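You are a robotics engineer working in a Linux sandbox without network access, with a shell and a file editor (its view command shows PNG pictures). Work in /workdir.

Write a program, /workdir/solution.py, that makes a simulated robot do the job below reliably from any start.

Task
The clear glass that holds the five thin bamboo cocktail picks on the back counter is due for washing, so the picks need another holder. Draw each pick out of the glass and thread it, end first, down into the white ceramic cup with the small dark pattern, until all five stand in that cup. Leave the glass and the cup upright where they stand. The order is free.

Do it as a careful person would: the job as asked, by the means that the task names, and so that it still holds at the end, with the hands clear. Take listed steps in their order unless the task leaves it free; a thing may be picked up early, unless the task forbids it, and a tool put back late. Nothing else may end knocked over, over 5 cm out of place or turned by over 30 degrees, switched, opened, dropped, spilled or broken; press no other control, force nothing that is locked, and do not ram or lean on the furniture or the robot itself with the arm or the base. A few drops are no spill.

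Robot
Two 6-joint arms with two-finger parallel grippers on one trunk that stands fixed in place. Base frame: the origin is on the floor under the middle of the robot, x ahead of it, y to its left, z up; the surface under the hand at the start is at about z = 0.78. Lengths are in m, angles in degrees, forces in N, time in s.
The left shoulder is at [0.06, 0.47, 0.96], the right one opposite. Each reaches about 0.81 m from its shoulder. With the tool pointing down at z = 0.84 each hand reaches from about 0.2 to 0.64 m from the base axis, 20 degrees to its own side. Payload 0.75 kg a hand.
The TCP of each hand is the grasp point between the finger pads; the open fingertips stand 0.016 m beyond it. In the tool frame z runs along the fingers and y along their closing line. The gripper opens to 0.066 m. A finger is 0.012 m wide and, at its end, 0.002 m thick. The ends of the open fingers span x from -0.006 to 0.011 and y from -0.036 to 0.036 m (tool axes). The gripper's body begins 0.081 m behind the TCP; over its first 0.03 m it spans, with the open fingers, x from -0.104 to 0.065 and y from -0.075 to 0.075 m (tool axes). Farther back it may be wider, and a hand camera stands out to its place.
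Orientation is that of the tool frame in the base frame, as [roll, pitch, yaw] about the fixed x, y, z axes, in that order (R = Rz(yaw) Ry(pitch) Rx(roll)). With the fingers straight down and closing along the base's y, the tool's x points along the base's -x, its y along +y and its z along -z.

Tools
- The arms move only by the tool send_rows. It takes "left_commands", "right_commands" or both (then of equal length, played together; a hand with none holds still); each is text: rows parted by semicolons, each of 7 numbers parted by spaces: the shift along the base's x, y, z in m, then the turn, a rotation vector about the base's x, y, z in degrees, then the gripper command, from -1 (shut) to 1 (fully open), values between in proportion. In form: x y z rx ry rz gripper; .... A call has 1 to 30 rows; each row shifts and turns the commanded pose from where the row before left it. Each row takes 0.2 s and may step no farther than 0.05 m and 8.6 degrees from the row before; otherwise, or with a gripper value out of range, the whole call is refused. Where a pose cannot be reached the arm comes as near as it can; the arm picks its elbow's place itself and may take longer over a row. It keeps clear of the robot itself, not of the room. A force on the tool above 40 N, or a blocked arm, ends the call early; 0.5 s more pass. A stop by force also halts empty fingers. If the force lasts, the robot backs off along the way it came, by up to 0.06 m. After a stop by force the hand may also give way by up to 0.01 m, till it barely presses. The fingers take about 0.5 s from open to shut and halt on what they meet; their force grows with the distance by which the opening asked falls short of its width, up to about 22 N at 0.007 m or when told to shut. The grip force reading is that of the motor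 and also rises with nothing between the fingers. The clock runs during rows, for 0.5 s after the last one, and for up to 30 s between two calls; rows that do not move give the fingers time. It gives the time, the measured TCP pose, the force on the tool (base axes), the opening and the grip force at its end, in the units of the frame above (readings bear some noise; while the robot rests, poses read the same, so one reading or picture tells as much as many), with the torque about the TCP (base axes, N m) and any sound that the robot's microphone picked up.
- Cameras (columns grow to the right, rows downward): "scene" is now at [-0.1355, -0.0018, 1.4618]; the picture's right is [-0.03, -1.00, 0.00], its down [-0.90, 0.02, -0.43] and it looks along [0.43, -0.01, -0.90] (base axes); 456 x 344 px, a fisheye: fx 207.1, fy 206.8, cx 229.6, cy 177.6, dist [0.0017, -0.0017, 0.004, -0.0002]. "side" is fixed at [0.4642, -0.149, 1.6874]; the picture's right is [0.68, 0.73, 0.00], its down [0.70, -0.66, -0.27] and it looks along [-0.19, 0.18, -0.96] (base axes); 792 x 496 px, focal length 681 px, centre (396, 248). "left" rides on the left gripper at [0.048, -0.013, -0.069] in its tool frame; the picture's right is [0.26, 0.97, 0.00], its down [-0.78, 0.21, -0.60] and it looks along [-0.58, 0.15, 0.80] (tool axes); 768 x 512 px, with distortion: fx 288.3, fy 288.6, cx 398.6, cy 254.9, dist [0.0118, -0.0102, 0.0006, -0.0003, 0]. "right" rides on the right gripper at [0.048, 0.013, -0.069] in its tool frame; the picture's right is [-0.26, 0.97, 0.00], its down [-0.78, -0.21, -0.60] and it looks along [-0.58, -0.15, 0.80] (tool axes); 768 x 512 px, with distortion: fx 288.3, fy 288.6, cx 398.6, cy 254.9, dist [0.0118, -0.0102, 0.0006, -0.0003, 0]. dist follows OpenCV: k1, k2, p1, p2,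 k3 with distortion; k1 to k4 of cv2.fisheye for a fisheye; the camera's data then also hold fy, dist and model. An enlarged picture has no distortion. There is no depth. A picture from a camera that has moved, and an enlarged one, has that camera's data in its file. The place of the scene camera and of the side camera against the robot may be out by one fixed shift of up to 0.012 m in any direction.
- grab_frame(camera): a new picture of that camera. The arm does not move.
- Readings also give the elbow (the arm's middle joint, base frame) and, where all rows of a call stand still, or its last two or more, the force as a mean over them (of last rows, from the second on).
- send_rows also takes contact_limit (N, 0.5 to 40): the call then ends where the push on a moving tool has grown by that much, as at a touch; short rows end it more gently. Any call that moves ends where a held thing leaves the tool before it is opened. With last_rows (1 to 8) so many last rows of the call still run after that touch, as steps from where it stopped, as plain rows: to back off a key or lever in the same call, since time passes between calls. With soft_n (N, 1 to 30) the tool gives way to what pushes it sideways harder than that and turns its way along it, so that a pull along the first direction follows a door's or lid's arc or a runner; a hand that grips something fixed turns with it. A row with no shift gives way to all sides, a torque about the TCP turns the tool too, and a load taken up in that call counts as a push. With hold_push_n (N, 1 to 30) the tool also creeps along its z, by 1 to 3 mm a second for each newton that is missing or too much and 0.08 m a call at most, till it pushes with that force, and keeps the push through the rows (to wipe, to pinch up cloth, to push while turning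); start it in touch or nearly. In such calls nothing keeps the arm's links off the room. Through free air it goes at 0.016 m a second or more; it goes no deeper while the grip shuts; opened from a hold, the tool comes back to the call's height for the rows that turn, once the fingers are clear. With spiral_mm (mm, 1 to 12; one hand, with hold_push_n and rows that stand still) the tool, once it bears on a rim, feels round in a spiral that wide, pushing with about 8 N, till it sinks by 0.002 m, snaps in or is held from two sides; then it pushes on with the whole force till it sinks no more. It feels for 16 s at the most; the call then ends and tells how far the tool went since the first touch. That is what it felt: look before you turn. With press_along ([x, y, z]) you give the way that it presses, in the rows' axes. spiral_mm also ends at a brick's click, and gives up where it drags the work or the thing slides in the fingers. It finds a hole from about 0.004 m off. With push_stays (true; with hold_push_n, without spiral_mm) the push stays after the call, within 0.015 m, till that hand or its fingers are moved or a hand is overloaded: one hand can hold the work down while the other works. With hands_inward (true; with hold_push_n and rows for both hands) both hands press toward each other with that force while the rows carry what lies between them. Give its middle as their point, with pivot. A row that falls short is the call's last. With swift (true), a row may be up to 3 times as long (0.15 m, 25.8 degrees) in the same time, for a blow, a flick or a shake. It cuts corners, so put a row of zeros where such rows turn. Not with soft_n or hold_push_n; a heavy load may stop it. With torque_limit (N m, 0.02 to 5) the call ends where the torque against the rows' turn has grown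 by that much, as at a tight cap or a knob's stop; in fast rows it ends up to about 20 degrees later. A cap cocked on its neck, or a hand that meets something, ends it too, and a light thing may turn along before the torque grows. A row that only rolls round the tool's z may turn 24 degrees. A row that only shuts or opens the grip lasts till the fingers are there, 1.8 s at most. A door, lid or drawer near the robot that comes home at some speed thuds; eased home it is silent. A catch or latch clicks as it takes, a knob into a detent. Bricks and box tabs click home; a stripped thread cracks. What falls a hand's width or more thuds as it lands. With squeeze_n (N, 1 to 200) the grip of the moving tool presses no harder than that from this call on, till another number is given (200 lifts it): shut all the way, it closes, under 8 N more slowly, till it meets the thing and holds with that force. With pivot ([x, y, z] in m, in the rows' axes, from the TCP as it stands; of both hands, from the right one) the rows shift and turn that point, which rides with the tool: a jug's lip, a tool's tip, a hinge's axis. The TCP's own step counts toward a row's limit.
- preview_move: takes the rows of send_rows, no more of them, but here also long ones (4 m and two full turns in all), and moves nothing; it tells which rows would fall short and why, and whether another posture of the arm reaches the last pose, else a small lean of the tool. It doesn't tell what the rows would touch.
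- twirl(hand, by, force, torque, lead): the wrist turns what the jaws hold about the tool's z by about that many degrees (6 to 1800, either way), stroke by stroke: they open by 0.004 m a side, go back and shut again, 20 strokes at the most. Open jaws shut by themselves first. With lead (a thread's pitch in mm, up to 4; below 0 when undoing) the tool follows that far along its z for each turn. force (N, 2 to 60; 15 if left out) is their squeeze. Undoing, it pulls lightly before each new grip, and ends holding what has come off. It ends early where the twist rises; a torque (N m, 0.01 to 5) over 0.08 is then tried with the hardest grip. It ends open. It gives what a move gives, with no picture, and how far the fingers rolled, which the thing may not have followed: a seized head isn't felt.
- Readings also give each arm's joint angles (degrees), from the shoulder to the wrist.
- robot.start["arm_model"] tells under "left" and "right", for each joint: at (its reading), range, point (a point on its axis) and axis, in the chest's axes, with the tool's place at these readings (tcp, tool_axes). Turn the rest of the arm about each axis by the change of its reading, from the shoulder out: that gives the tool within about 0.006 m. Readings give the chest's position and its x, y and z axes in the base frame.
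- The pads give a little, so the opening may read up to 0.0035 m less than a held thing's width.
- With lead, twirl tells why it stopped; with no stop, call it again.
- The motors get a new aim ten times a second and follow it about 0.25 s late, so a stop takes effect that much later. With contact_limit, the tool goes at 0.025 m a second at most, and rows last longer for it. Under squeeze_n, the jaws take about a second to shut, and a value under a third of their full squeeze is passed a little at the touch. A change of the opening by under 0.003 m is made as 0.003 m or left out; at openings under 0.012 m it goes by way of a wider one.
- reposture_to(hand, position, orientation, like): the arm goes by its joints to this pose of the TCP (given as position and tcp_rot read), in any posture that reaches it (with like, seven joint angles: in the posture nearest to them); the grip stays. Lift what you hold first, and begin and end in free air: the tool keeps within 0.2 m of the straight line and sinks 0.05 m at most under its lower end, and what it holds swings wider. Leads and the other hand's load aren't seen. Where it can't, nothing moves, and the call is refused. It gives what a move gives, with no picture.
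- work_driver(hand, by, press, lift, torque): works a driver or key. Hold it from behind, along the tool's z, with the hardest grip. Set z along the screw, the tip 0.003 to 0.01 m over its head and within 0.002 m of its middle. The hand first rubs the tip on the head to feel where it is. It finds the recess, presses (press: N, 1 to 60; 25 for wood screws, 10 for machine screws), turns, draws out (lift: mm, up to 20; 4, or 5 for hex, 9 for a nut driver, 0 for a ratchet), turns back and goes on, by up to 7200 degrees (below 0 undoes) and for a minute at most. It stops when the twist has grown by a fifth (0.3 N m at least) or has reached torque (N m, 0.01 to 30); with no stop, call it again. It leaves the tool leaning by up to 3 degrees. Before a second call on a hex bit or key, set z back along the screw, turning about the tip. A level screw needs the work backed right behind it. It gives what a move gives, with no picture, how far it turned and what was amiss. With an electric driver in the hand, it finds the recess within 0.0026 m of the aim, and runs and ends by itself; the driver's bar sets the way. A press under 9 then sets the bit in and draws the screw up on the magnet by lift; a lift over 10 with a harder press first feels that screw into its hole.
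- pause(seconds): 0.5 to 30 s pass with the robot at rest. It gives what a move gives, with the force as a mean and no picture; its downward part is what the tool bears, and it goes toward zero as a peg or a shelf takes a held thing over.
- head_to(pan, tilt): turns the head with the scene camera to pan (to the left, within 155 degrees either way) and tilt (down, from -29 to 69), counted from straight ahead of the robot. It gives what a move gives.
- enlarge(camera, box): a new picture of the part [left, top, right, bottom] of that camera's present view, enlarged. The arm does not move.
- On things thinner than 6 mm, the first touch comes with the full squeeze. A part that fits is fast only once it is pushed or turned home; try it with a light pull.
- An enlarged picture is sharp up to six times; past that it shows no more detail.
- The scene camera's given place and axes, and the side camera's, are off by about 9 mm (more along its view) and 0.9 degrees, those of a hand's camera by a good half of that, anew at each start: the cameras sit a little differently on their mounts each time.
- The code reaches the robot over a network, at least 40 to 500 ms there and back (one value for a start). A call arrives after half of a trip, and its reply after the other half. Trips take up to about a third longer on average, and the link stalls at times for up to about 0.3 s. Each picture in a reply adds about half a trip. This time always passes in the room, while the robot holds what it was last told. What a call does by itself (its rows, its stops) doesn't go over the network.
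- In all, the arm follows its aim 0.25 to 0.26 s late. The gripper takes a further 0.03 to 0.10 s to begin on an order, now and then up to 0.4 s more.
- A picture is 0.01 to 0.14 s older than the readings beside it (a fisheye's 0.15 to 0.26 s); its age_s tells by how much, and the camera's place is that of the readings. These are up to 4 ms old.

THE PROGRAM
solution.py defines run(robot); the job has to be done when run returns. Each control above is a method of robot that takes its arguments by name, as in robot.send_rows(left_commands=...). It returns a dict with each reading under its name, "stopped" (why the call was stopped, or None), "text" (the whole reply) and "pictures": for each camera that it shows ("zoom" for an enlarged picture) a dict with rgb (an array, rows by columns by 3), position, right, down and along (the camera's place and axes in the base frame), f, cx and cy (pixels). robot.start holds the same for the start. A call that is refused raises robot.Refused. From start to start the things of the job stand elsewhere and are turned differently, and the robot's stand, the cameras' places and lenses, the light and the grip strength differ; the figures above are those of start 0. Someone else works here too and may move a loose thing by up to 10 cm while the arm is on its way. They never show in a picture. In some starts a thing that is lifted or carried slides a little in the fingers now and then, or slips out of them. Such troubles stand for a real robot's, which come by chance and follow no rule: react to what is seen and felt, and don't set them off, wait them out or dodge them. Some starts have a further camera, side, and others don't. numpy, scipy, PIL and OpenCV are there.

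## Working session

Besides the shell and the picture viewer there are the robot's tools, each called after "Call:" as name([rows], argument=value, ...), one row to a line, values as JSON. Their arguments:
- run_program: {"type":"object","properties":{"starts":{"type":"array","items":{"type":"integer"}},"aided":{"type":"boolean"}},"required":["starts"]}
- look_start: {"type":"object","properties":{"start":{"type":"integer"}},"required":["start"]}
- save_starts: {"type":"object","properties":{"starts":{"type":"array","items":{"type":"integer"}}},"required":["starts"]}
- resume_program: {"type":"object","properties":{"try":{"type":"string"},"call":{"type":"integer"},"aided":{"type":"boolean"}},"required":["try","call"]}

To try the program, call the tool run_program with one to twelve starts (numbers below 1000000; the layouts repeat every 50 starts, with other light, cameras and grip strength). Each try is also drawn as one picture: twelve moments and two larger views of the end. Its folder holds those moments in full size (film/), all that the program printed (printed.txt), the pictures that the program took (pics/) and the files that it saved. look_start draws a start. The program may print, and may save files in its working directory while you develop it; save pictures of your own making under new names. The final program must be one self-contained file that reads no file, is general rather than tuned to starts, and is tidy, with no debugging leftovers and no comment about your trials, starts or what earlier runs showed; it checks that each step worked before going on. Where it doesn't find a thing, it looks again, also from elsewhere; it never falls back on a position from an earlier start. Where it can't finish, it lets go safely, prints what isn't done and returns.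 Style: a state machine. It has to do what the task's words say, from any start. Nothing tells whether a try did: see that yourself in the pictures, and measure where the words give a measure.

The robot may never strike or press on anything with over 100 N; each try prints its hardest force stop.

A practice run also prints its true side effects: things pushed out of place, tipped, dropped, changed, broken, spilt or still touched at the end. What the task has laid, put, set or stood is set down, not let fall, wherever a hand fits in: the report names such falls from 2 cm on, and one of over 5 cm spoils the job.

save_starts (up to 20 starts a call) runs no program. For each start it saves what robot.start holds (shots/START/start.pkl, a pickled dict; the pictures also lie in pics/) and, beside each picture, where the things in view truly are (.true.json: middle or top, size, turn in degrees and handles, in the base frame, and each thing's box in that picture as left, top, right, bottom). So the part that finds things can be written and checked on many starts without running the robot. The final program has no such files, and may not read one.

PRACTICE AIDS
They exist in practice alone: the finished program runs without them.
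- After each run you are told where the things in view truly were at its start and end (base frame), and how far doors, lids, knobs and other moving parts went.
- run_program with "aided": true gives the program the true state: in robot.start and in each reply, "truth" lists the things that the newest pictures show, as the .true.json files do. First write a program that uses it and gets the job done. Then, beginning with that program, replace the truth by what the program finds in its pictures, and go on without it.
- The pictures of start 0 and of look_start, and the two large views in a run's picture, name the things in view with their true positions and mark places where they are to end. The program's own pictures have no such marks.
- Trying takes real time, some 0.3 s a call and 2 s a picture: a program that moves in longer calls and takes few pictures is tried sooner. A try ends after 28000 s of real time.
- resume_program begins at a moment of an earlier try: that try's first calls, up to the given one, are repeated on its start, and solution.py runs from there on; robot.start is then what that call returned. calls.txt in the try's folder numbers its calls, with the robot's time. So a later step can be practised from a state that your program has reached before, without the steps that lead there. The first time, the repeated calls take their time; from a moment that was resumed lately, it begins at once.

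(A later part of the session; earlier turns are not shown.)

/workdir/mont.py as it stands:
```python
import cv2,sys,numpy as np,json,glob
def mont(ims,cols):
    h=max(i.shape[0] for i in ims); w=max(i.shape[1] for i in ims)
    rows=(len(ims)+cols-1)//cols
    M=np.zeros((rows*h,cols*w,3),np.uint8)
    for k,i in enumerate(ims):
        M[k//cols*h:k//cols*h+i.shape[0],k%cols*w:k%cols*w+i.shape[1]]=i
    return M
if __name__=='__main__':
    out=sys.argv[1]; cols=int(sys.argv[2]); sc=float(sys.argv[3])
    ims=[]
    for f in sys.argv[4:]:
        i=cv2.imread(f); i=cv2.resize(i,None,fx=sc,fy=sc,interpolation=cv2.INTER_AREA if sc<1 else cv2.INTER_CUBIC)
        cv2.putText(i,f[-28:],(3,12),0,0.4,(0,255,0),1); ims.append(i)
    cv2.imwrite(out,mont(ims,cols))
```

```bash
cd /workdir; cat > base1.py <<'E'
import numpy as np, cv2, pickle
from scipy.spatial.transform import Rotation as Rot
UP=np.array([0.,0.,1.])
LOG=[]; TXT=[]
def say(*a): TXT.append(' '.join(str(x) for x in a))
def dump():
    pickle.dump(LOG,open('log.pkl','wb')); open('log.txt','w').write('\n'.join(TXT)+'\n')
def unit(v): return v/np.linalg.norm(v,axis=-1,keepdims=True)
def turn(v): return Rot.from_rotvec(v).as_matrix()
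def turn_of(R): return Rot.from_matrix(R).as_rotvec()
def tool_axes(heading,lean):
    y=np.cross(UP,heading); z=np.sin(lean)*heading-np.cos(lean)*UP
    return np.column_stack([np.cross(y,z),y,z])
def flat(v): return np.array([v[0],v[1],0.])
class Arm:
    JOINTS=[0,1,3,4,5,6]
    PLAY=np.radians([0.14,0.98,0.58,0.05,0.15,0.15])
    def __init__(s,robot,hand):
        s.robot,s.hand=robot,hand
        m=robot.start['arm_model'][hand]; chest=np.array(robot.start['chest position'])
        s.at=np.radians(m['at'])[s.JOINTS]; s.points=np.array(m['point'])[s.JOINTS]+chest
        s.axes=unit(np.array(m['axis'])[s.JOINTS]); s.p0=np.array(m['tcp'])+chest
        s.R0=Rot.from_matrix(np.array(m['tool_axes']).T).as_matrix()
        s.shoulder=s.points[1]
        s.read(robot.start); s.aim_p,s.aim_R=s.p.copy(),s.R.copy(); s.grip=1.0
        s.sag=np.zeros(6); s.way=np.zeros(6)
    def read(s,o):
        s.o=o; s.p=np.array(o[s.hand+'_position']); s.R=Rot.from_euler('xyz',o[s.hand+'_tcp_rot'],degrees=True).as_matrix()
        s.q=np.radians(o[s.hand+'_joint angles'])[s.JOINTS]; s.width=o[s.hand+'_width']
    def forward(s,q):
        R,t,A,P=np.eye(3),np.zeros(3),[],[]
        for axis,point,step in zip(s.axes,s.points,turn(s.axes*(q-s.at)[:,None])):
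            A.append(R@axis);P.append(R@point+t); t=t+R@(point-step@point); R=R@step
        p=R@s.p0+t
        return p,R@s.R0,np.vstack([np.cross(A,p-np.array(P)).T,np.transpose(A)])
    def joints(s,p,R,q):
        for _ in range(12):
            a,B,J=s.forward(q); e=np.r_[p-a,turn_of(R@B.T)]
            if np.abs(e).max()<1e-5: break
            q=q+np.clip(np.linalg.solve(J.T@J+1e-5*np.eye(6),J.T@e),-0.3,0.3)
        return q,J
    def stretch(s,p,R): return np.linalg.norm(p-0.2*R[:,2]-s.shoulder)
    def follow(s,path,step=0.02,width=None,rest=1,**kw):
        if width is not None: s.grip=float(np.clip(width/0.033-1,-1,1))
        poses=[];p0,R0=s.p,s.R
        for p,R in path:
            v=turn_of(R@R0.T); n=int(np.ceil(max(np.linalg.norm(p-p0)/step,np.linalg.norm(v)/np.radians(6),1e-3)))
            poses+=[(p0+(p-p0)*k/n,turn(v*k/n)@R0) for k in range(1,n+1)]; p0,R0=p,R
        q,_=s.joints(s.p,s.R,s.q); first=q.copy(); mark=q.copy()
        rows=[];ap,aR=s.aim_p,s.aim_R
        for p,R in poses:
            q,J=s.joints(p,R,q)
            moved=np.abs(q-mark)>np.radians(0.12); s.way=np.where(moved,np.sign(q-mark),s.way); mark=np.where(moved,q,mark)
            d=J@(s.PLAY*s.way-s.sag); p,R=p+d[:3],turn(d[3:])@R
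            v=turn_of(R@aR.T); n=int(np.ceil(max(np.linalg.norm(p-ap)/0.049,np.linalg.norm(v)/np.radians(8.4),1e-3)))
            rows+=[np.r_[p-ap,np.degrees(v)]/n]*n; ap,aR=p,R
        rows+=[np.zeros(6)]*rest
        for k in range(0,len(rows),30):
            text='; '.join(' '.join('%.5f'%v for v in (*r,s.grip)) for r in rows[k:k+30])
            o=s.robot.send_rows(**{s.hand+'_commands':text},**kw); s.read(o)
            if o['stopped']: break
        if o['stopped']:
            say('STOPPED',o['stopped'],o['text']); s.aim_p,s.aim_R=s.p.copy(),s.R.copy(); s.way[:]=0; return False
        s.aim_p,s.aim_R=ap,aR
        if poses:
            now,J=s.joints(s.p,s.R,s.q); lag=np.linalg.solve(J.T@J+1e-5*np.eye(6),J.T@np.r_[s.p-ap,turn_of(s.R@aR.T)])
            s.sag+=0.7*(lag+s.PLAY*s.way-s.sag)
            say(s.hand,'t',o['time'],'to',path[-1][0].round(3),'err',((s.p-path[-1][0])*1000).round(1),'rot',np.degrees(turn_of(s.R@path[-1][1].T)).round(1),'sag',np.degrees(s.sag).round(1),'F',o[s.hand+'_wrist_force'],'w',s.width,o[s.hand+'_finger_force'],'str %.3f'%s.stretch(s.p,s.R))
        else: say(s.hand,'t',o['time'],'grip w',s.width,o[s.hand+'_finger_force'],'F',o[s.hand+'_wrist_force'])
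        return True
    def settle(s,p,R,tol=0.002):
        for _ in range(2):
            if np.linalg.norm(s.p-p)>tol: s.follow([(p,R)])
    def within_reach(s,p,R,pivot):
        axis=np.cross(unit(flat(p-s.shoulder)),UP)
        for a in np.radians(np.arange(0,45,1.0)):
            Q=turn(axis*a); p2,R2=pivot+Q@(p-pivot),Q@R
            if s.stretch(p2,R2)<0.588: break
        return p2,R2
E
cat > exp4.py <<'E'
def run(robot):
    try: job(robot)
    finally: dump()
def job(robot):
    def shot(tag,A=None,zoom=None):
        o=robot.enlarge(camera='scene',box=zoom) if zoom else robot.grab_frame(camera=A.hand)
        pic=list(o['pictures'].values())[0]
        pic=dict(pic); pic['jpg']=None
        LOG.append(dict(tag=tag,pic=pic,truth=o.get('truth'),hand=A and A.hand,p=A and A.p,R=A and A.R,w=A and A.width))
        return o['truth']
    robot.head_to(pan=0,tilt=50)
    arms={h:Arm(robot,h) for h in('left','right')}
    for h,sg in(('left',1),('right',-1)):
        arms[h].follow([(np.array([0.30,0.33*sg,1.1]),arms[h].R)],step=0.04)
    box=[178,125,282,229]
    T=shot('head',zoom=box)
    def get(T,n): return [t for t in T if t['name']==n]
    cup=np.array(get(T,'patterned cup')[0]['centre']); glass=np.array(get(T,'water glass')[0]['centre'])
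    far=lambda a:max(np.linalg.norm(flat(glass-a.shoulder))+0.02,np.linalg.norm(flat(cup-a.shoulder)))
    A=min(arms.values(),key=far); say('arm',A.hand,far(A))
    u=unit(flat(glass-A.shoulder)); w=np.cross(UP,u)
    def pose(p,u,lean=20): return A.within_reach(p,tool_axes(u,np.radians(lean)),p)
    for du,dw,z in((-0.07,0.03,1.02),(-0.04,-0.03,1.0),(-0.06,0.0,0.96)):
        A.follow([pose(flat(glass)+u*du+w*dw+UP*z,u)],step=0.03,width=0.066); T=shot('survey',A)
    T=shot('head',zoom=box)
    glass=np.array(get(T,'water glass')[0]['centre'])
    picks=[]
    for a in np.radians(-90+360/7*np.arange(5)):
        r=np.array([np.cos(a),np.sin(a),0]); ax=unit(UP+np.tan(np.radians(7.3))*r)
        picks.append((flat(glass)+0.0257*r+0.858*UP+0.07*ax,ax,a))
    picks.sort(key=lambda k:k[0]@u)
    for n,(top,ax,a) in enumerate(picks):
        u=unit(flat(top-A.shoulder)); g=top-0.014*ax
        y=unit(np.cross(ax,u)); R=tool_axes(u,np.radians(20)); R=turn(np.cross(R[:,1],y))@R
        g,R=A.within_reach(g,R,g)
        say('--- pick',n,'yaw',round(np.degrees(a)),'misalign',round((np.degrees(a-np.arctan2(u[1],u[0]))+90)%180-90),'lean',np.degrees(np.arccos(-R[2,2])).round())
        pre=g-0.05*R[:,2]
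        A.follow([A.within_reach(flat(pre)+UP*0.985,R,pre),(pre,R)],step=0.03,width=0.022); shot('pre',A)
        A.follow([(g,R)],step=0.012); A.settle(g,R); shot('in',A)
        A.follow([],width=0,rest=3)
        if n<2: shot('shut',A)
        axt=A.R.T@ax; foot_t=A.R.T@(top-0.14*ax-A.p); gate=top-0.043*ax
        path=[]
        for h in (0.03,0.06,0.09,0.12,0.15):
            p=g+h*ax; path.append(A.within_reach(p,R,gate if h<0.1 else p+R@foot_t))
        A.follow(path,step=0.025); shot('lift',A)
        T=shot('head',zoom=box); c=get(T,'patterned cup')
        if c: cup=np.array(c[0]['centre'])
        say('truth',[(t['centre'],t['yaw'],t['tilt']) for t in get(T,'bamboo pick')],cup)
        u=unit(flat(cup-A.shoulder)); b=np.radians([0,60,-60,120,-120][n]); r=turn(UP*b)@u
        def held(foot,axis,pivot):
            R=tool_axes(u,np.arctan2(-axt[0],-axt[2])); v=np.cross(R@axt,axis); R=turn(v)@R
            return A.within_reach(foot-R@foot_t,R,pivot)
        f=flat(cup)+UP*0.94; A.follow([held(f,UP,f)],step=0.03); shot('over',A)
        ax2=unit(UP+0.1*r); path=[]
        for z,k in((0.9,0),(0.87,0.3),(0.84,0.7),(0.81,1),(0.793,1)):
            f=flat(cup)+UP*z+0.014*r*k; a2=unit(UP+0.1*r*k); path.append(held(f,a2,f+a2*max(0,0.885-z)))
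        A.follow(path,step=0.02); shot('down',A)
        A.follow([],width=0.018,rest=3)
        A.follow([A.within_reach(A.p-0.06*A.R[:,2],A.R,A.p-0.06*A.R[:,2])],step=0.02); T=shot('out',A)
    A.follow([pose(flat(cup)-0.05*u+UP*1.02,u)],width=0.066); shot('final',A)
    A.follow([(np.array([0.30,0.33*np.sign(A.shoulder[1]),1.1]),tool_axes(np.array([1.,0,0]),0))],step=0.04)
    T=shot('head',zoom=box); cup=np.array(get(T,'patterned cup')[0]['centre'])
    print([((np.array(t['centre'])-cup).round(3).tolist(),t['tilt'],t['foot_top_z'][0]) for t in get(T,'bamboo pick')])
E
cat base1.py exp4.py > solution.py
```

```text
(no output)
```

Call:
run_program(starts=[0,23], aided=true)

```text
start 0: the program ran to its end; ended at 121 s after 99 calls; force stops 0; side effects: none; picture: runs/006_start0/film.png
truly, at the start (base frame, m): bamboo pick middle [0.449, -0.09, 0.858], turned 116.0 degrees; patterned cup middle [0.447, -0.005, 0.832], turned 76.0 degrees; bamboo pick middle [0.471, -0.09, 0.858], turned 65.0 degrees; bamboo pick middle [0.485, -0.107, 0.858], turned 13.0 degrees; bamboo pick middle [0.48, -0.129, 0.858], turned -38.0 degrees; bamboo pick middle [0.46, -0.139, 0.858], turned -90.0 degrees; garnish jar middle [0.46, -0.318, 0.842], turned 60.0 degrees; water glass middle [0.46, -0.113, 0.833], turned -90.0 degrees; garnish jar middle [0.47, -0.445, 0.837], turned 80.0 degrees; syrup squeeze bottle middle [0.6, -0.382, 0.897], turned -90.0 degrees; garnish jar middle [0.48, -0.524, 0.835], turned -90.0 degrees; chopping board middle [0.47, 0.32, 0.786], turned -89.0 degrees
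truly, at the end (base frame, m): bamboo pick middle [0.456, 0.013, 0.851], turned 176.0 degrees; patterned cup middle [0.447, -0.005, 0.832], turned 76.0 degrees; bamboo pick middle [0.455, -0.032, 0.857], turned 54.0 degrees; bamboo pick middle [0.463, -0.098, 0.853], turned -41.0 degrees; bamboo pick middle [0.424, -0.005, 0.854], turned -42.0 degrees; bamboo pick middle [0.437, -0.013, 0.85], turned -117.0 degrees; garnish jar middle [0.46, -0.318, 0.842], turned 60.0 degrees; garnish jar middle [0.47, -0.445, 0.837], turned 80.0 degrees; rolled towel middle [0.46, 0.4, 0.814], turned -76.0 degrees; chopping board middle [0.47, 0.32, 0.786], turned -89.0 degrees; garnish jar middle [0.48, -0.524, 0.835], turned -90.0 degrees; syrup squeeze bottle middle [0.6, -0.382, 0.897], turned -90.0 degrees; water glass middle [0.461, -0.113, 0.833], turned -90.0 degrees; garnish jar middle [0.472, -0.616, 0.83], turned 120.0 degrees
[([0.009, 0.018, 0.019], 26, 0.787), ([0.008, -0.027, 0.025], 8, 0.787), ([0.016, -0.093, 0.021], 25, 0.788), ([-0.023, 0.0, 0.022], 19, 0.787), ([-0.01, -0.008, 0.018], 29, 0.787)]

start 23: the program crashed; ended at 5 s after 4 calls; force stops 0; side effects: none; picture: runs/006_start23/film.png
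truly, at the start (base frame, m): bamboo pick middle [0.449, 0.01, 0.858], turned 116.0 degrees; patterned cup middle [0.5, 0.088, 0.832], turned -92.0 degrees; bamboo pick middle [0.471, 0.01, 0.858], turned 65.0 degrees; bamboo pick middle [0.485, -0.007, 0.858], turned 13.0 degrees; bamboo pick middle [0.48, -0.029, 0.858], turned -38.0 degrees; bamboo pick middle [0.46, -0.039, 0.858], turned -90.0 degrees; garnish jar middle [0.46, -0.218, 0.842], turned 60.0 degrees; water glass middle [0.46, -0.013, 0.833], turned -90.0 degrees; garnish jar middle [0.47, -0.345, 0.837], turned 80.0 degrees; syrup squeeze bottle middle [0.6, -0.282, 0.897], turned -90.0 degrees; garnish jar middle [0.48, -0.424, 0.835], turned -90.0 degrees; chopping board middle [0.47, 0.42, 0.786], turned -89.0 degrees
truly, at the end (base frame, m): bamboo pick middle [0.449, 0.01, 0.858], turned 116.0 degrees; patterned cup middle [0.5, 0.088, 0.832], turned -92.0 degrees; bamboo pick middle [0.471, 0.01, 0.858], turned 65.0 degrees; bamboo pick middle [0.485, -0.007, 0.858], turned 13.0 degrees; bamboo pick middle [0.48, -0.029, 0.858], turned -38.0 degrees; bamboo pick middle [0.46, -0.039, 0.858], turned -90.0 degrees; garnish jar middle [0.47, -0.345, 0.837], turned 80.0 degrees; garnish jar middle [0.46, -0.218, 0.842], turned 60.0 degrees; garnish jar middle [0.48, -0.424, 0.835], turned -90.0 degrees; chopping board middle [0.47, 0.42, 0.786], turned -89.0 degrees; garnish jar middle [0.472, -0.516, 0.83], turned 120.0 degrees; rolled towel middle [0.46, 0.5, 0.814], turned -76.0 degrees; syrup squeeze bottle middle [0.6, -0.282, 0.897], turned -90.0 degrees; garnish jar middle [0.66, -0.424, 0.88], turned 160.0 degrees; garnish jar middle [0.46, -0.634, 0.822], turned 140.0 degrees
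Traceback (most recent call last):
  File "solution.py", line 81, in run
    try: job(robot)
         ~~~^^^^^^^
  File "solution.py", line 97, in job
    cup=np.array(get(T,'patterned cup')[0]['centre']); glass=np.array(get(T,'water glass')[0]['centre'])
                                                                      ~~~~~~~~~~~~~~~~~~~~^^^
IndexError: list index out of range
```

```bash
cd /workdir; cat > show.py <<'E'
import pickle,sys,cv2,numpy as np
from mont import mont
def load(run): return pickle.load(open(f'runs/{run}/log.pkl','rb'))
if __name__=='__main__':
    L=load(sys.argv[1]); sc=float(sys.argv[2]); cols=int(sys.argv[3]); sel=sys.argv[4:]
    ims=[]
    for k,e in enumerate(L):
        if 'pic' in e and (not sel or e['tag'] in sel or str(k) in sel):
            i=cv2.resize(e['pic']['rgb'][:,:,::-1],None,fx=sc,fy=sc,interpolation=cv2.INTER_AREA if sc<1 else cv2.INTER_CUBIC)
            cv2.putText(i,f"{k} {e['tag']}",(3,14),0,0.5,(0,255,0),1); ims.append(i)
    cv2.imwrite('v/a.png',mont(ims,cols))
E
cut -c1-190 runs/006_start0/log.txt | head -42; python3 show.py 006_start0 0.5 4 survey pre in shut lift over down out | true;  python3 show.py 006_start0 0.5 4 $(seq 1 25)
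```

```text
left t 3.9 to [0.3  0.33 1.1 ] err [-1.9  0.7  6.1] rot [-0.9  0.  -0.2] sag [-0.3 -0.4 -0.5  0.5  0.5 -0.4] F [10.2, -7.5, 6.7] w 0.0659 0.0 str 0.443
right t 5.5 to [ 0.3  -0.33  1.1 ] err [-2.2  1.1  1.7] rot [ 0.2 -0.2  0.1] sag [ 0.3 -0.3  0.   0.1  0.1  0.2] F [11.5, 8.1, 5.9] w 0.0659 0.0 str 0.440
arm right 0.6048975202461984
right t 8.4 to [ 0.388 -0.137  1.02 ] err [ 2.9 -0.8 -5.4] rot [-0.5  1.1 -0.2] sag [-0.1  0.5 -0.5  0.5  0.6 -0.1] F [-11.6, -11.3, -3.9] w 0.0659 0.1 str 0.472
right t 10.3 to [ 0.45  -0.162  1.   ] err [-0.4 -1.7 -0.8] rot [-0.1  0.5  0.2] sag [-0.3  0.5 -0.4  0.8  0.9 -0.5] F [-14.7, -11.1, -4.4] w 0.0659 0.0 str 0.485
right t 12.0 to [ 0.415 -0.153  0.96 ] err [-3.2 -1.3 -5.2] rot [0.  0.3 0.1] sag [-0.3  0.4  0.4  1.   0.2 -0.6] F [16.0, 13.3, 1.1] w 0.0659 0.1 str 0.444
--- pick 0 yaw -90 misalign 51 lean 21.0
right t 14.3 to [ 0.45 -0.16  0.96] err [ 0.3 -0.1 -1.5] rot [-0.2 -0.   0.1] sag [-0.3  0.5  0.4  0.9  0.2 -0.6] F [3.3, 3.1, 7.7] w 0.022 0.1 str 0.469
right t 16.6 to [ 0.46  -0.146  0.914] err [-2.  -1.1 -0.1] rot [ 0.  -0.2  0.4] sag [-0.2  0.2  1.   0.9 -0.2 -0.9] F [3.3, 1.9, 7.0] w 0.022 0.0 str 0.466
right t 17.8 to [ 0.46  -0.146  0.914] err [ 0.9  1.5 -0.6] rot [ 0.2 -0.2  0. ] sag [-0.2  0.3  0.9  1.  -0.5 -1. ] F [-15.9, -11.6, -3.1] w 0.022 0.1 str 0.469
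right t 19.7 grip w 0.0021 21.7 F [-14.6, -10.4, 0.1]
right t 23.0 to [ 0.46  -0.165  1.062] err [ 3.6  0.8 -1. ] rot [ 0.  -0.1 -0.6] sag [-0.3  0.8  0.5  0.8 -0.5 -0.6] F [-2.1, -1.1, -11.0] w 0.0021 21.8 str 0.525
truth [([0.445, -0.093, 0.858], 116.0, 8), ([0.474, -0.093, 0.858], 65.0, 8), ([0.485, -0.108, 0.858], 13.0, 8), ([0.481, -0.13, 0.858], -38.0, 7), ([0.465, -0.16, 1.006], -139.0, 6)] [ 0.44
right t 25.9 to [ 0.436 -0.017  1.065] err [-0.7 -0.5  1.4] rot [ 0.2  0.1 -0.4] sag [-0.3  0.6  0.6  0.9 -0.6 -0.3] F [-18.7, -24.5, -14.1] w 0.0021 21.7 str 0.585
right t 29.2 to [0.461 0.014 0.919] err [-3.1  0.  -2. ] rot [-0.3 -0.2  0.3] sag [-0.   0.2  1.6  0.6 -1.  -0.3] F [-21.0, -26.3, -4.0] w 0.0021 21.9 str 0.585
right t 31.1 grip w 0.0181 0.0 F [-9.2, -11.9, 1.0]
right t 32.9 to [ 0.447 -0.     0.974] err [ 0.1 -0.2 -6.7] rot [-0.5  0.4 -0.1] sag [-0.   0.7  1.4  0.6 -0.9 -0.2] F [-2.3, -2.9, -10.1] w 0.0181 0.1 str 0.585
--- pick 1 yaw -39 misalign -77 lean 21.0
right t 35.6 to [ 0.476 -0.149  0.96 ] err [ 0.4 -0.9  2.3] rot [-0.3  0.5  0.4] sag [-0.2  0.9  0.8  0.7 -0.  -0.5] F [6.8, 5.1, 6.4] w 0.022 0.0 str 0.497
right t 38.0 to [ 0.486 -0.133  0.914] err [-1.4 -0.   3.9] rot [ 0.3 -0.3 -0.1] sag [-0.1  0.4  1.2  0.7 -0.2 -0.4] F [4.8, 2.2, 7.8] w 0.022 0.0 str 0.493
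right t 39.1 to [ 0.486 -0.133  0.914] err [-0.1  2.2  2.5] rot [ 0.3 -0.2  0.3] sag [-0.   0.3  1.   0.9 -0.2 -0.5] F [-5.4, -3.9, 2.0] w 0.022 0.0 str 0.496
right t 40.3 to [ 0.486 -0.133  0.914] err [-2.1 -0.7 -3.1] rot [-0.   0.3  0.1] sag [-0.   0.3  1.5  1.1 -0.5 -0.7] F [4.5, 3.6, 5.3] w 0.022 0.1 str 0.493
right t 42.1 grip w 0.0061 22.0 F [-9.4, -5.9, 0.3]
right t 45.5 to [ 0.501 -0.145  1.062] err [ 3.4 -3.2  3.7] rot [ 0.2 -0.5 -1. ] sag [-0.3  0.2  1.2  0.8 -0.5 -0.3] F [-22.7, -13.3, -11.6] w 0.0061 21.8 str 0.561
truth [([0.452, -0.097, 0.858], 115.0, 8), ([0.481, -0.098, 0.858], 65.0, 8), ([0.492, -0.112, 0.858], 13.0, 8), ([0.503, -0.144, 1.014], -51.0, 6), ([0.439, -0.012, 0.849], -127.0, 31)] [ 0
right t 48.3 to [ 0.442 -0.012  1.062] err [ 2.2  1.8 -2.1] rot [ 0.1  0.1 -0.1] sag [-0.3  0.7  0.5  0.9 -0.4 -0.2] F [4.9, 7.0, 8.1] w 0.0061 21.5 str 0.588
right t 51.5 to [0.437 0.018 0.915] err [-2.4 -2.1 -3.4] rot [-0.2  0.1  0.3] sag [-0.3  0.3  1.8  0.9 -1.  -0.3] F [5.8, 6.1, 7.2] w 0.0061 22.1 str 0.569
right t 53.2 grip w 0.0181 0.2 F [-1.1, -2.3, 3.7]
right t 55.0 to [0.418 0.004 0.968] err [ 1.6  2.  -3.8] rot [-0.2 -0.1  0. ] sag [-0.3  0.9  1.1  0.8 -1.  -0.3] F [-1.5, -3.1, -10.3] w 0.0181 0.1 str 0.569
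--- pick 2 yaw 116 misalign 70 lean 21.0
right t 57.2 to [ 0.43  -0.092  0.96 ] err [ 0.5 -0.6  0.3] rot [-0.3  0.2  0.1] sag [-0.3  1.   0.9  0.8 -0.6 -0.6] F [5.5, 6.9, 6.2] w 0.022 0.0 str 0.499
right t 59.6 to [ 0.446 -0.083  0.914] err [ 0.1 -0.2  5.7] rot [ 0.3 -0.2  0.2] sag [-0.4  0.6  0.8  1.  -0.4 -0.9] F [-13.1, -14.2, -0.9] w 0.022 0.2 str 0.498
right t 60.7 to [ 0.446 -0.083  0.914] err [1.1 0.4 3.3] rot [ 0.4 -0.2 -0.4] sag [-0.4  0.4  0.7  1.  -0.4 -0.6] F [-9.3, -11.2, 1.1] w 0.022 0.0 str 0.499
right t 61.9 to [ 0.446 -0.083  0.914] err [-0.5 -1.4 -0.8] rot [-0.  0. -0.] sag [-0.5  0.3  1.   1.  -0.6 -0.6] F [3.4, 2.1, 5.1] w 0.022 0.1 str 0.497
right t 63.8 grip w 0.0063 22.8 F [6.7, 6.9, 8.3]
right t 66.8 to [ 0.437 -0.066  1.062] err [ 0.8  2.  -0.2] rot [ 0.1 -0.2  0.1] sag [-0.4  0.5  0.7  0.9 -0.7 -0.7] F [-17.5, -20.6, -12.7] w 0.0063 22.2 str 0.566
truth [([0.443, -0.073, 1.008], 115.0, 10), ([0.469, -0.091, 0.858], 65.0, 7), ([0.463, -0.094, 0.856], -40.0, 18), ([0.424, -0.005, 0.854], -42.0, 19), ([0.437, -0.013, 0.85], -117.0, 29)] 
right t 68.8 to [ 0.442 -0.012  1.064] err [-1.1 -0.9 -1. ] rot [-0.3  0.2 -0.1] sag [-0.3  0.4  1.   0.8 -0.6 -0.5] F [-18.4, -23.0, -11.6] w 0.0061 22.2 str 0.585
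right t 72.0 to [ 0.473 -0.012  0.916] err [-1.7 -2.5 -3.3] rot [-0.3  0.2  0.3] sag [-0.4  0.1  1.9  0.9 -0.9 -0.8] F [8.2, 9.4, 10.0] w 0.0061 22.2 str 0.567
right t 73.9 grip w 0.0181 0.1 F [5.0, 6.4, 6.1]
right t 75.7 to [ 0.462 -0.032  0.967] err [-1.6  1.2 -8.7] rot [-0.7  0.7  0.1] sag [-0.3  0.8  1.6  0.9 -0.7 -0.8] F [9.8, 11.1, -4.1] w 0.0181 0.1 str 0.566
--- pick 3 yaw 13 misalign -27 lean 20.0
```

View /workdir/v/a.png

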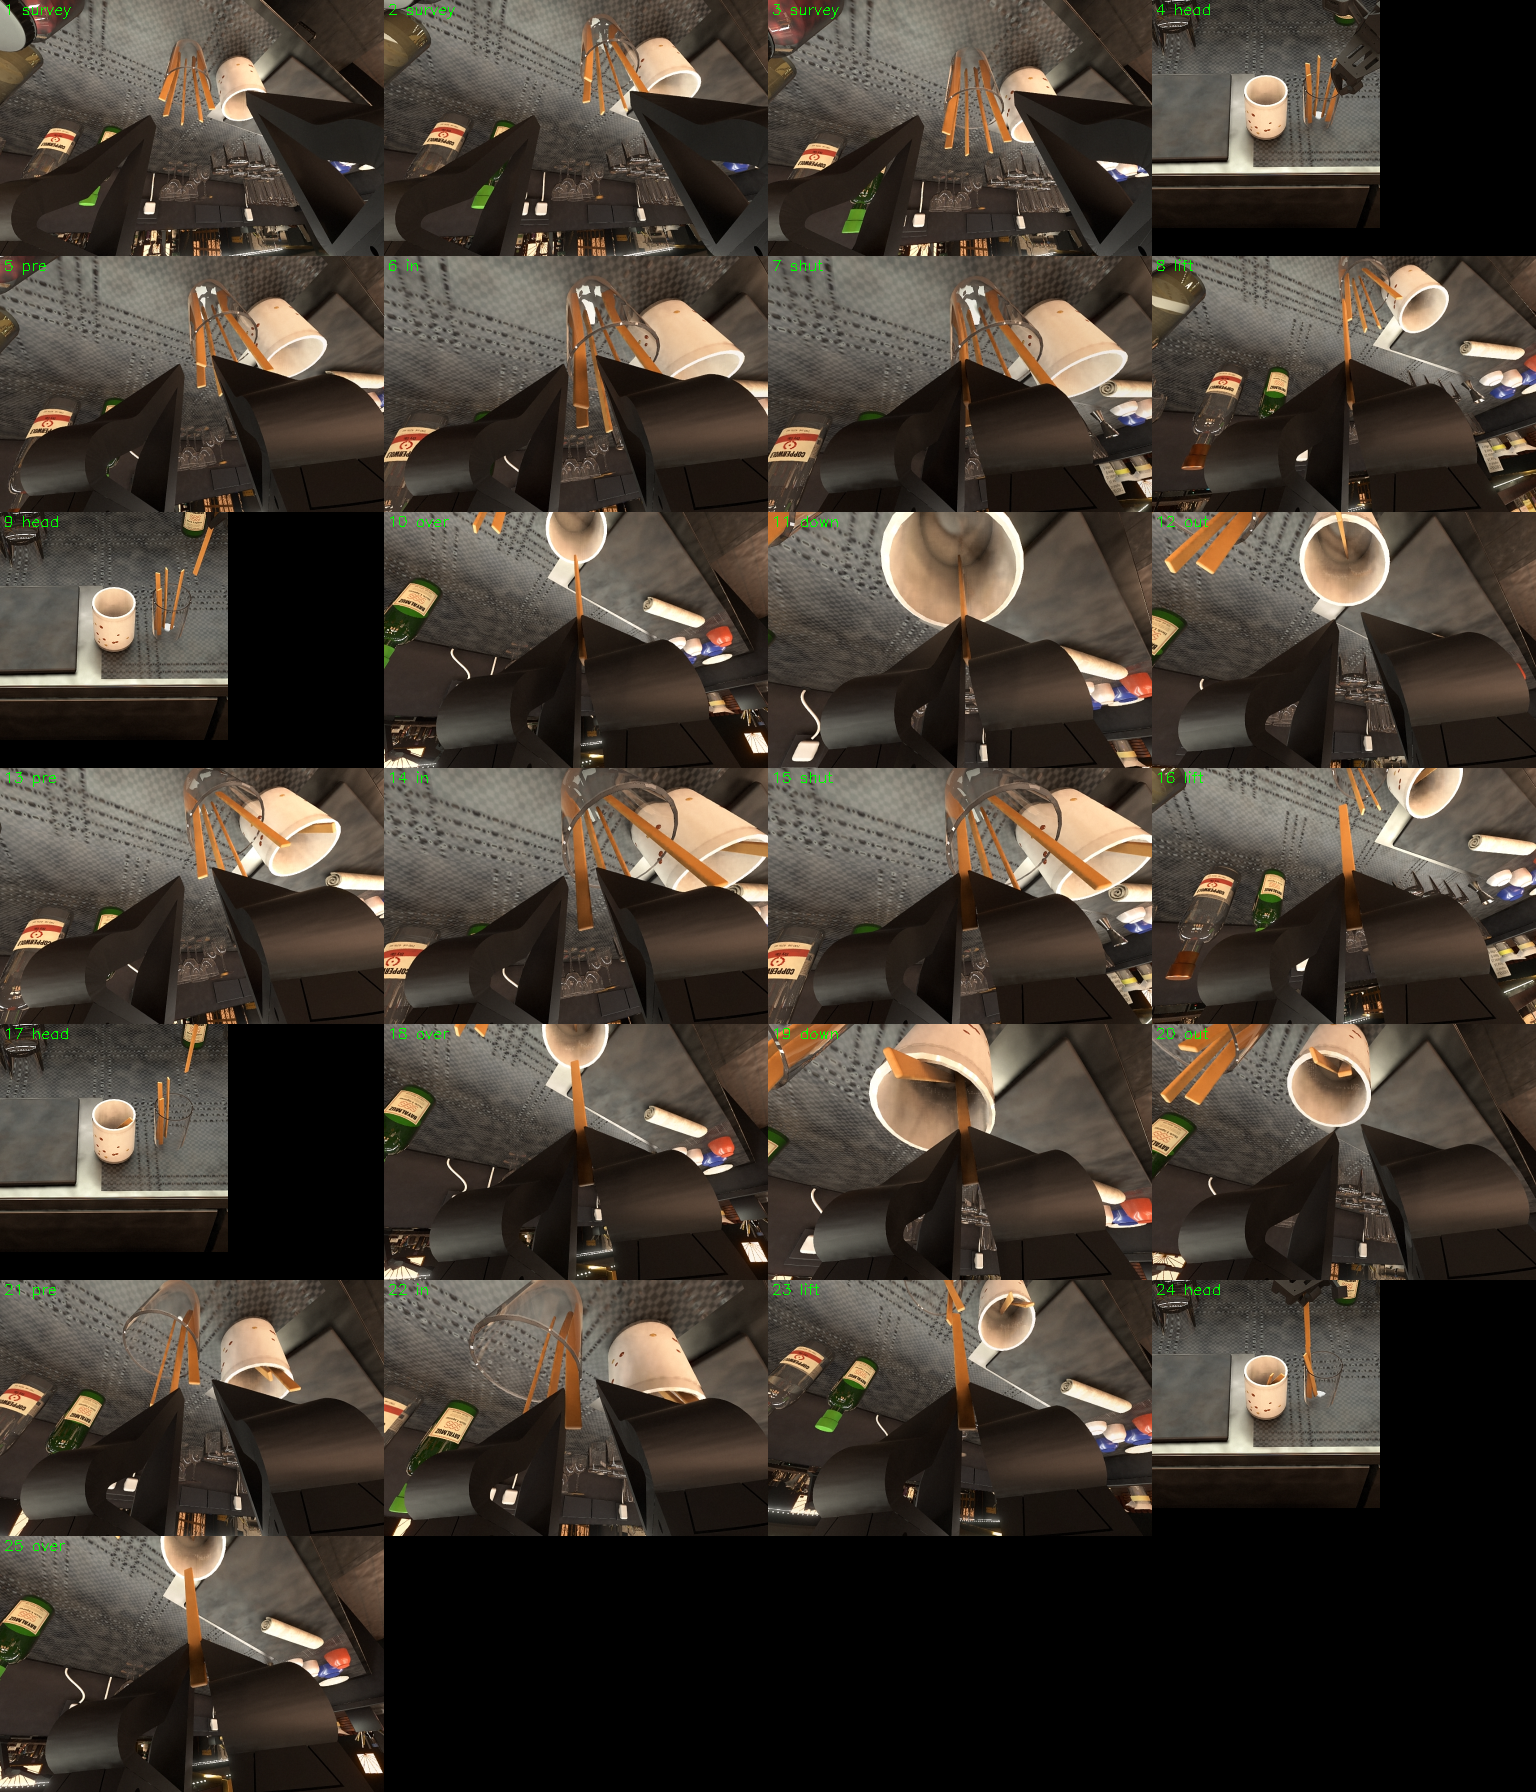

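```bash
cd /workdir; python3 - <<'E'
s=open('exp4.py').read()
s=s.replace("""cup=np.array(get(T,'patterned cup')[0]['centre']); glass=np.array(get(T,'water glass')[0]['centre'])
    far=""","""def find_glass(T,old=None):
        if get(T,'water glass'): return np.array(get(T,'water glass')[0]['centre'])
        P=get(T,'bamboo pick')
        if old is None or len(P)==5: return np.mean([t['centre'] for t in P],0)-np.array([0.009,0.002,0])
        return old
    cup=np.array(get(T,'patterned cup')[0]['centre']); glass=find_glass(T)
    far=""")
s=s.replace("""    glass=np.array(get(T,'water glass')[0]['centre'])
    picks=[]""","""    glass=find_glass(T,glass)
    picks=[]""")
s=s.replace("""        u=unit(flat(top-A.shoulder)); g=top-0.014*ax""","""        P=[t for t in get(T,'bamboo pick') if np.linalg.norm(flat(np.array(t['centre'])-(top-0.07*ax)))<0.016 and t['centre'][2]<0.87]
        if P:
            t=min(P,key=lambda t:np.linalg.norm(np.array(t['centre'])-(top-0.07*ax))); top=np.array(t['centre'])+0.07*ax
        u=unit(flat(top-A.shoulder)); g=top-0.014*ax""")
s=s.replace("box=[178,125,282,229]","box=[170,110,290,230]")
s=s.replace("if n<2: shot('shut',A)","")
s=s.replace("""    print([((np""","""    print([l.split(' w ')[-1][:6] for l in TXT if ' w ' in l and float(l.split(' w ')[-1].split()[0])<0.01])
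    say([((np""")
open('exp4.py','w').write(s)
E
cat base1.py exp4.py > solution.py
```

```text
(no output)
```

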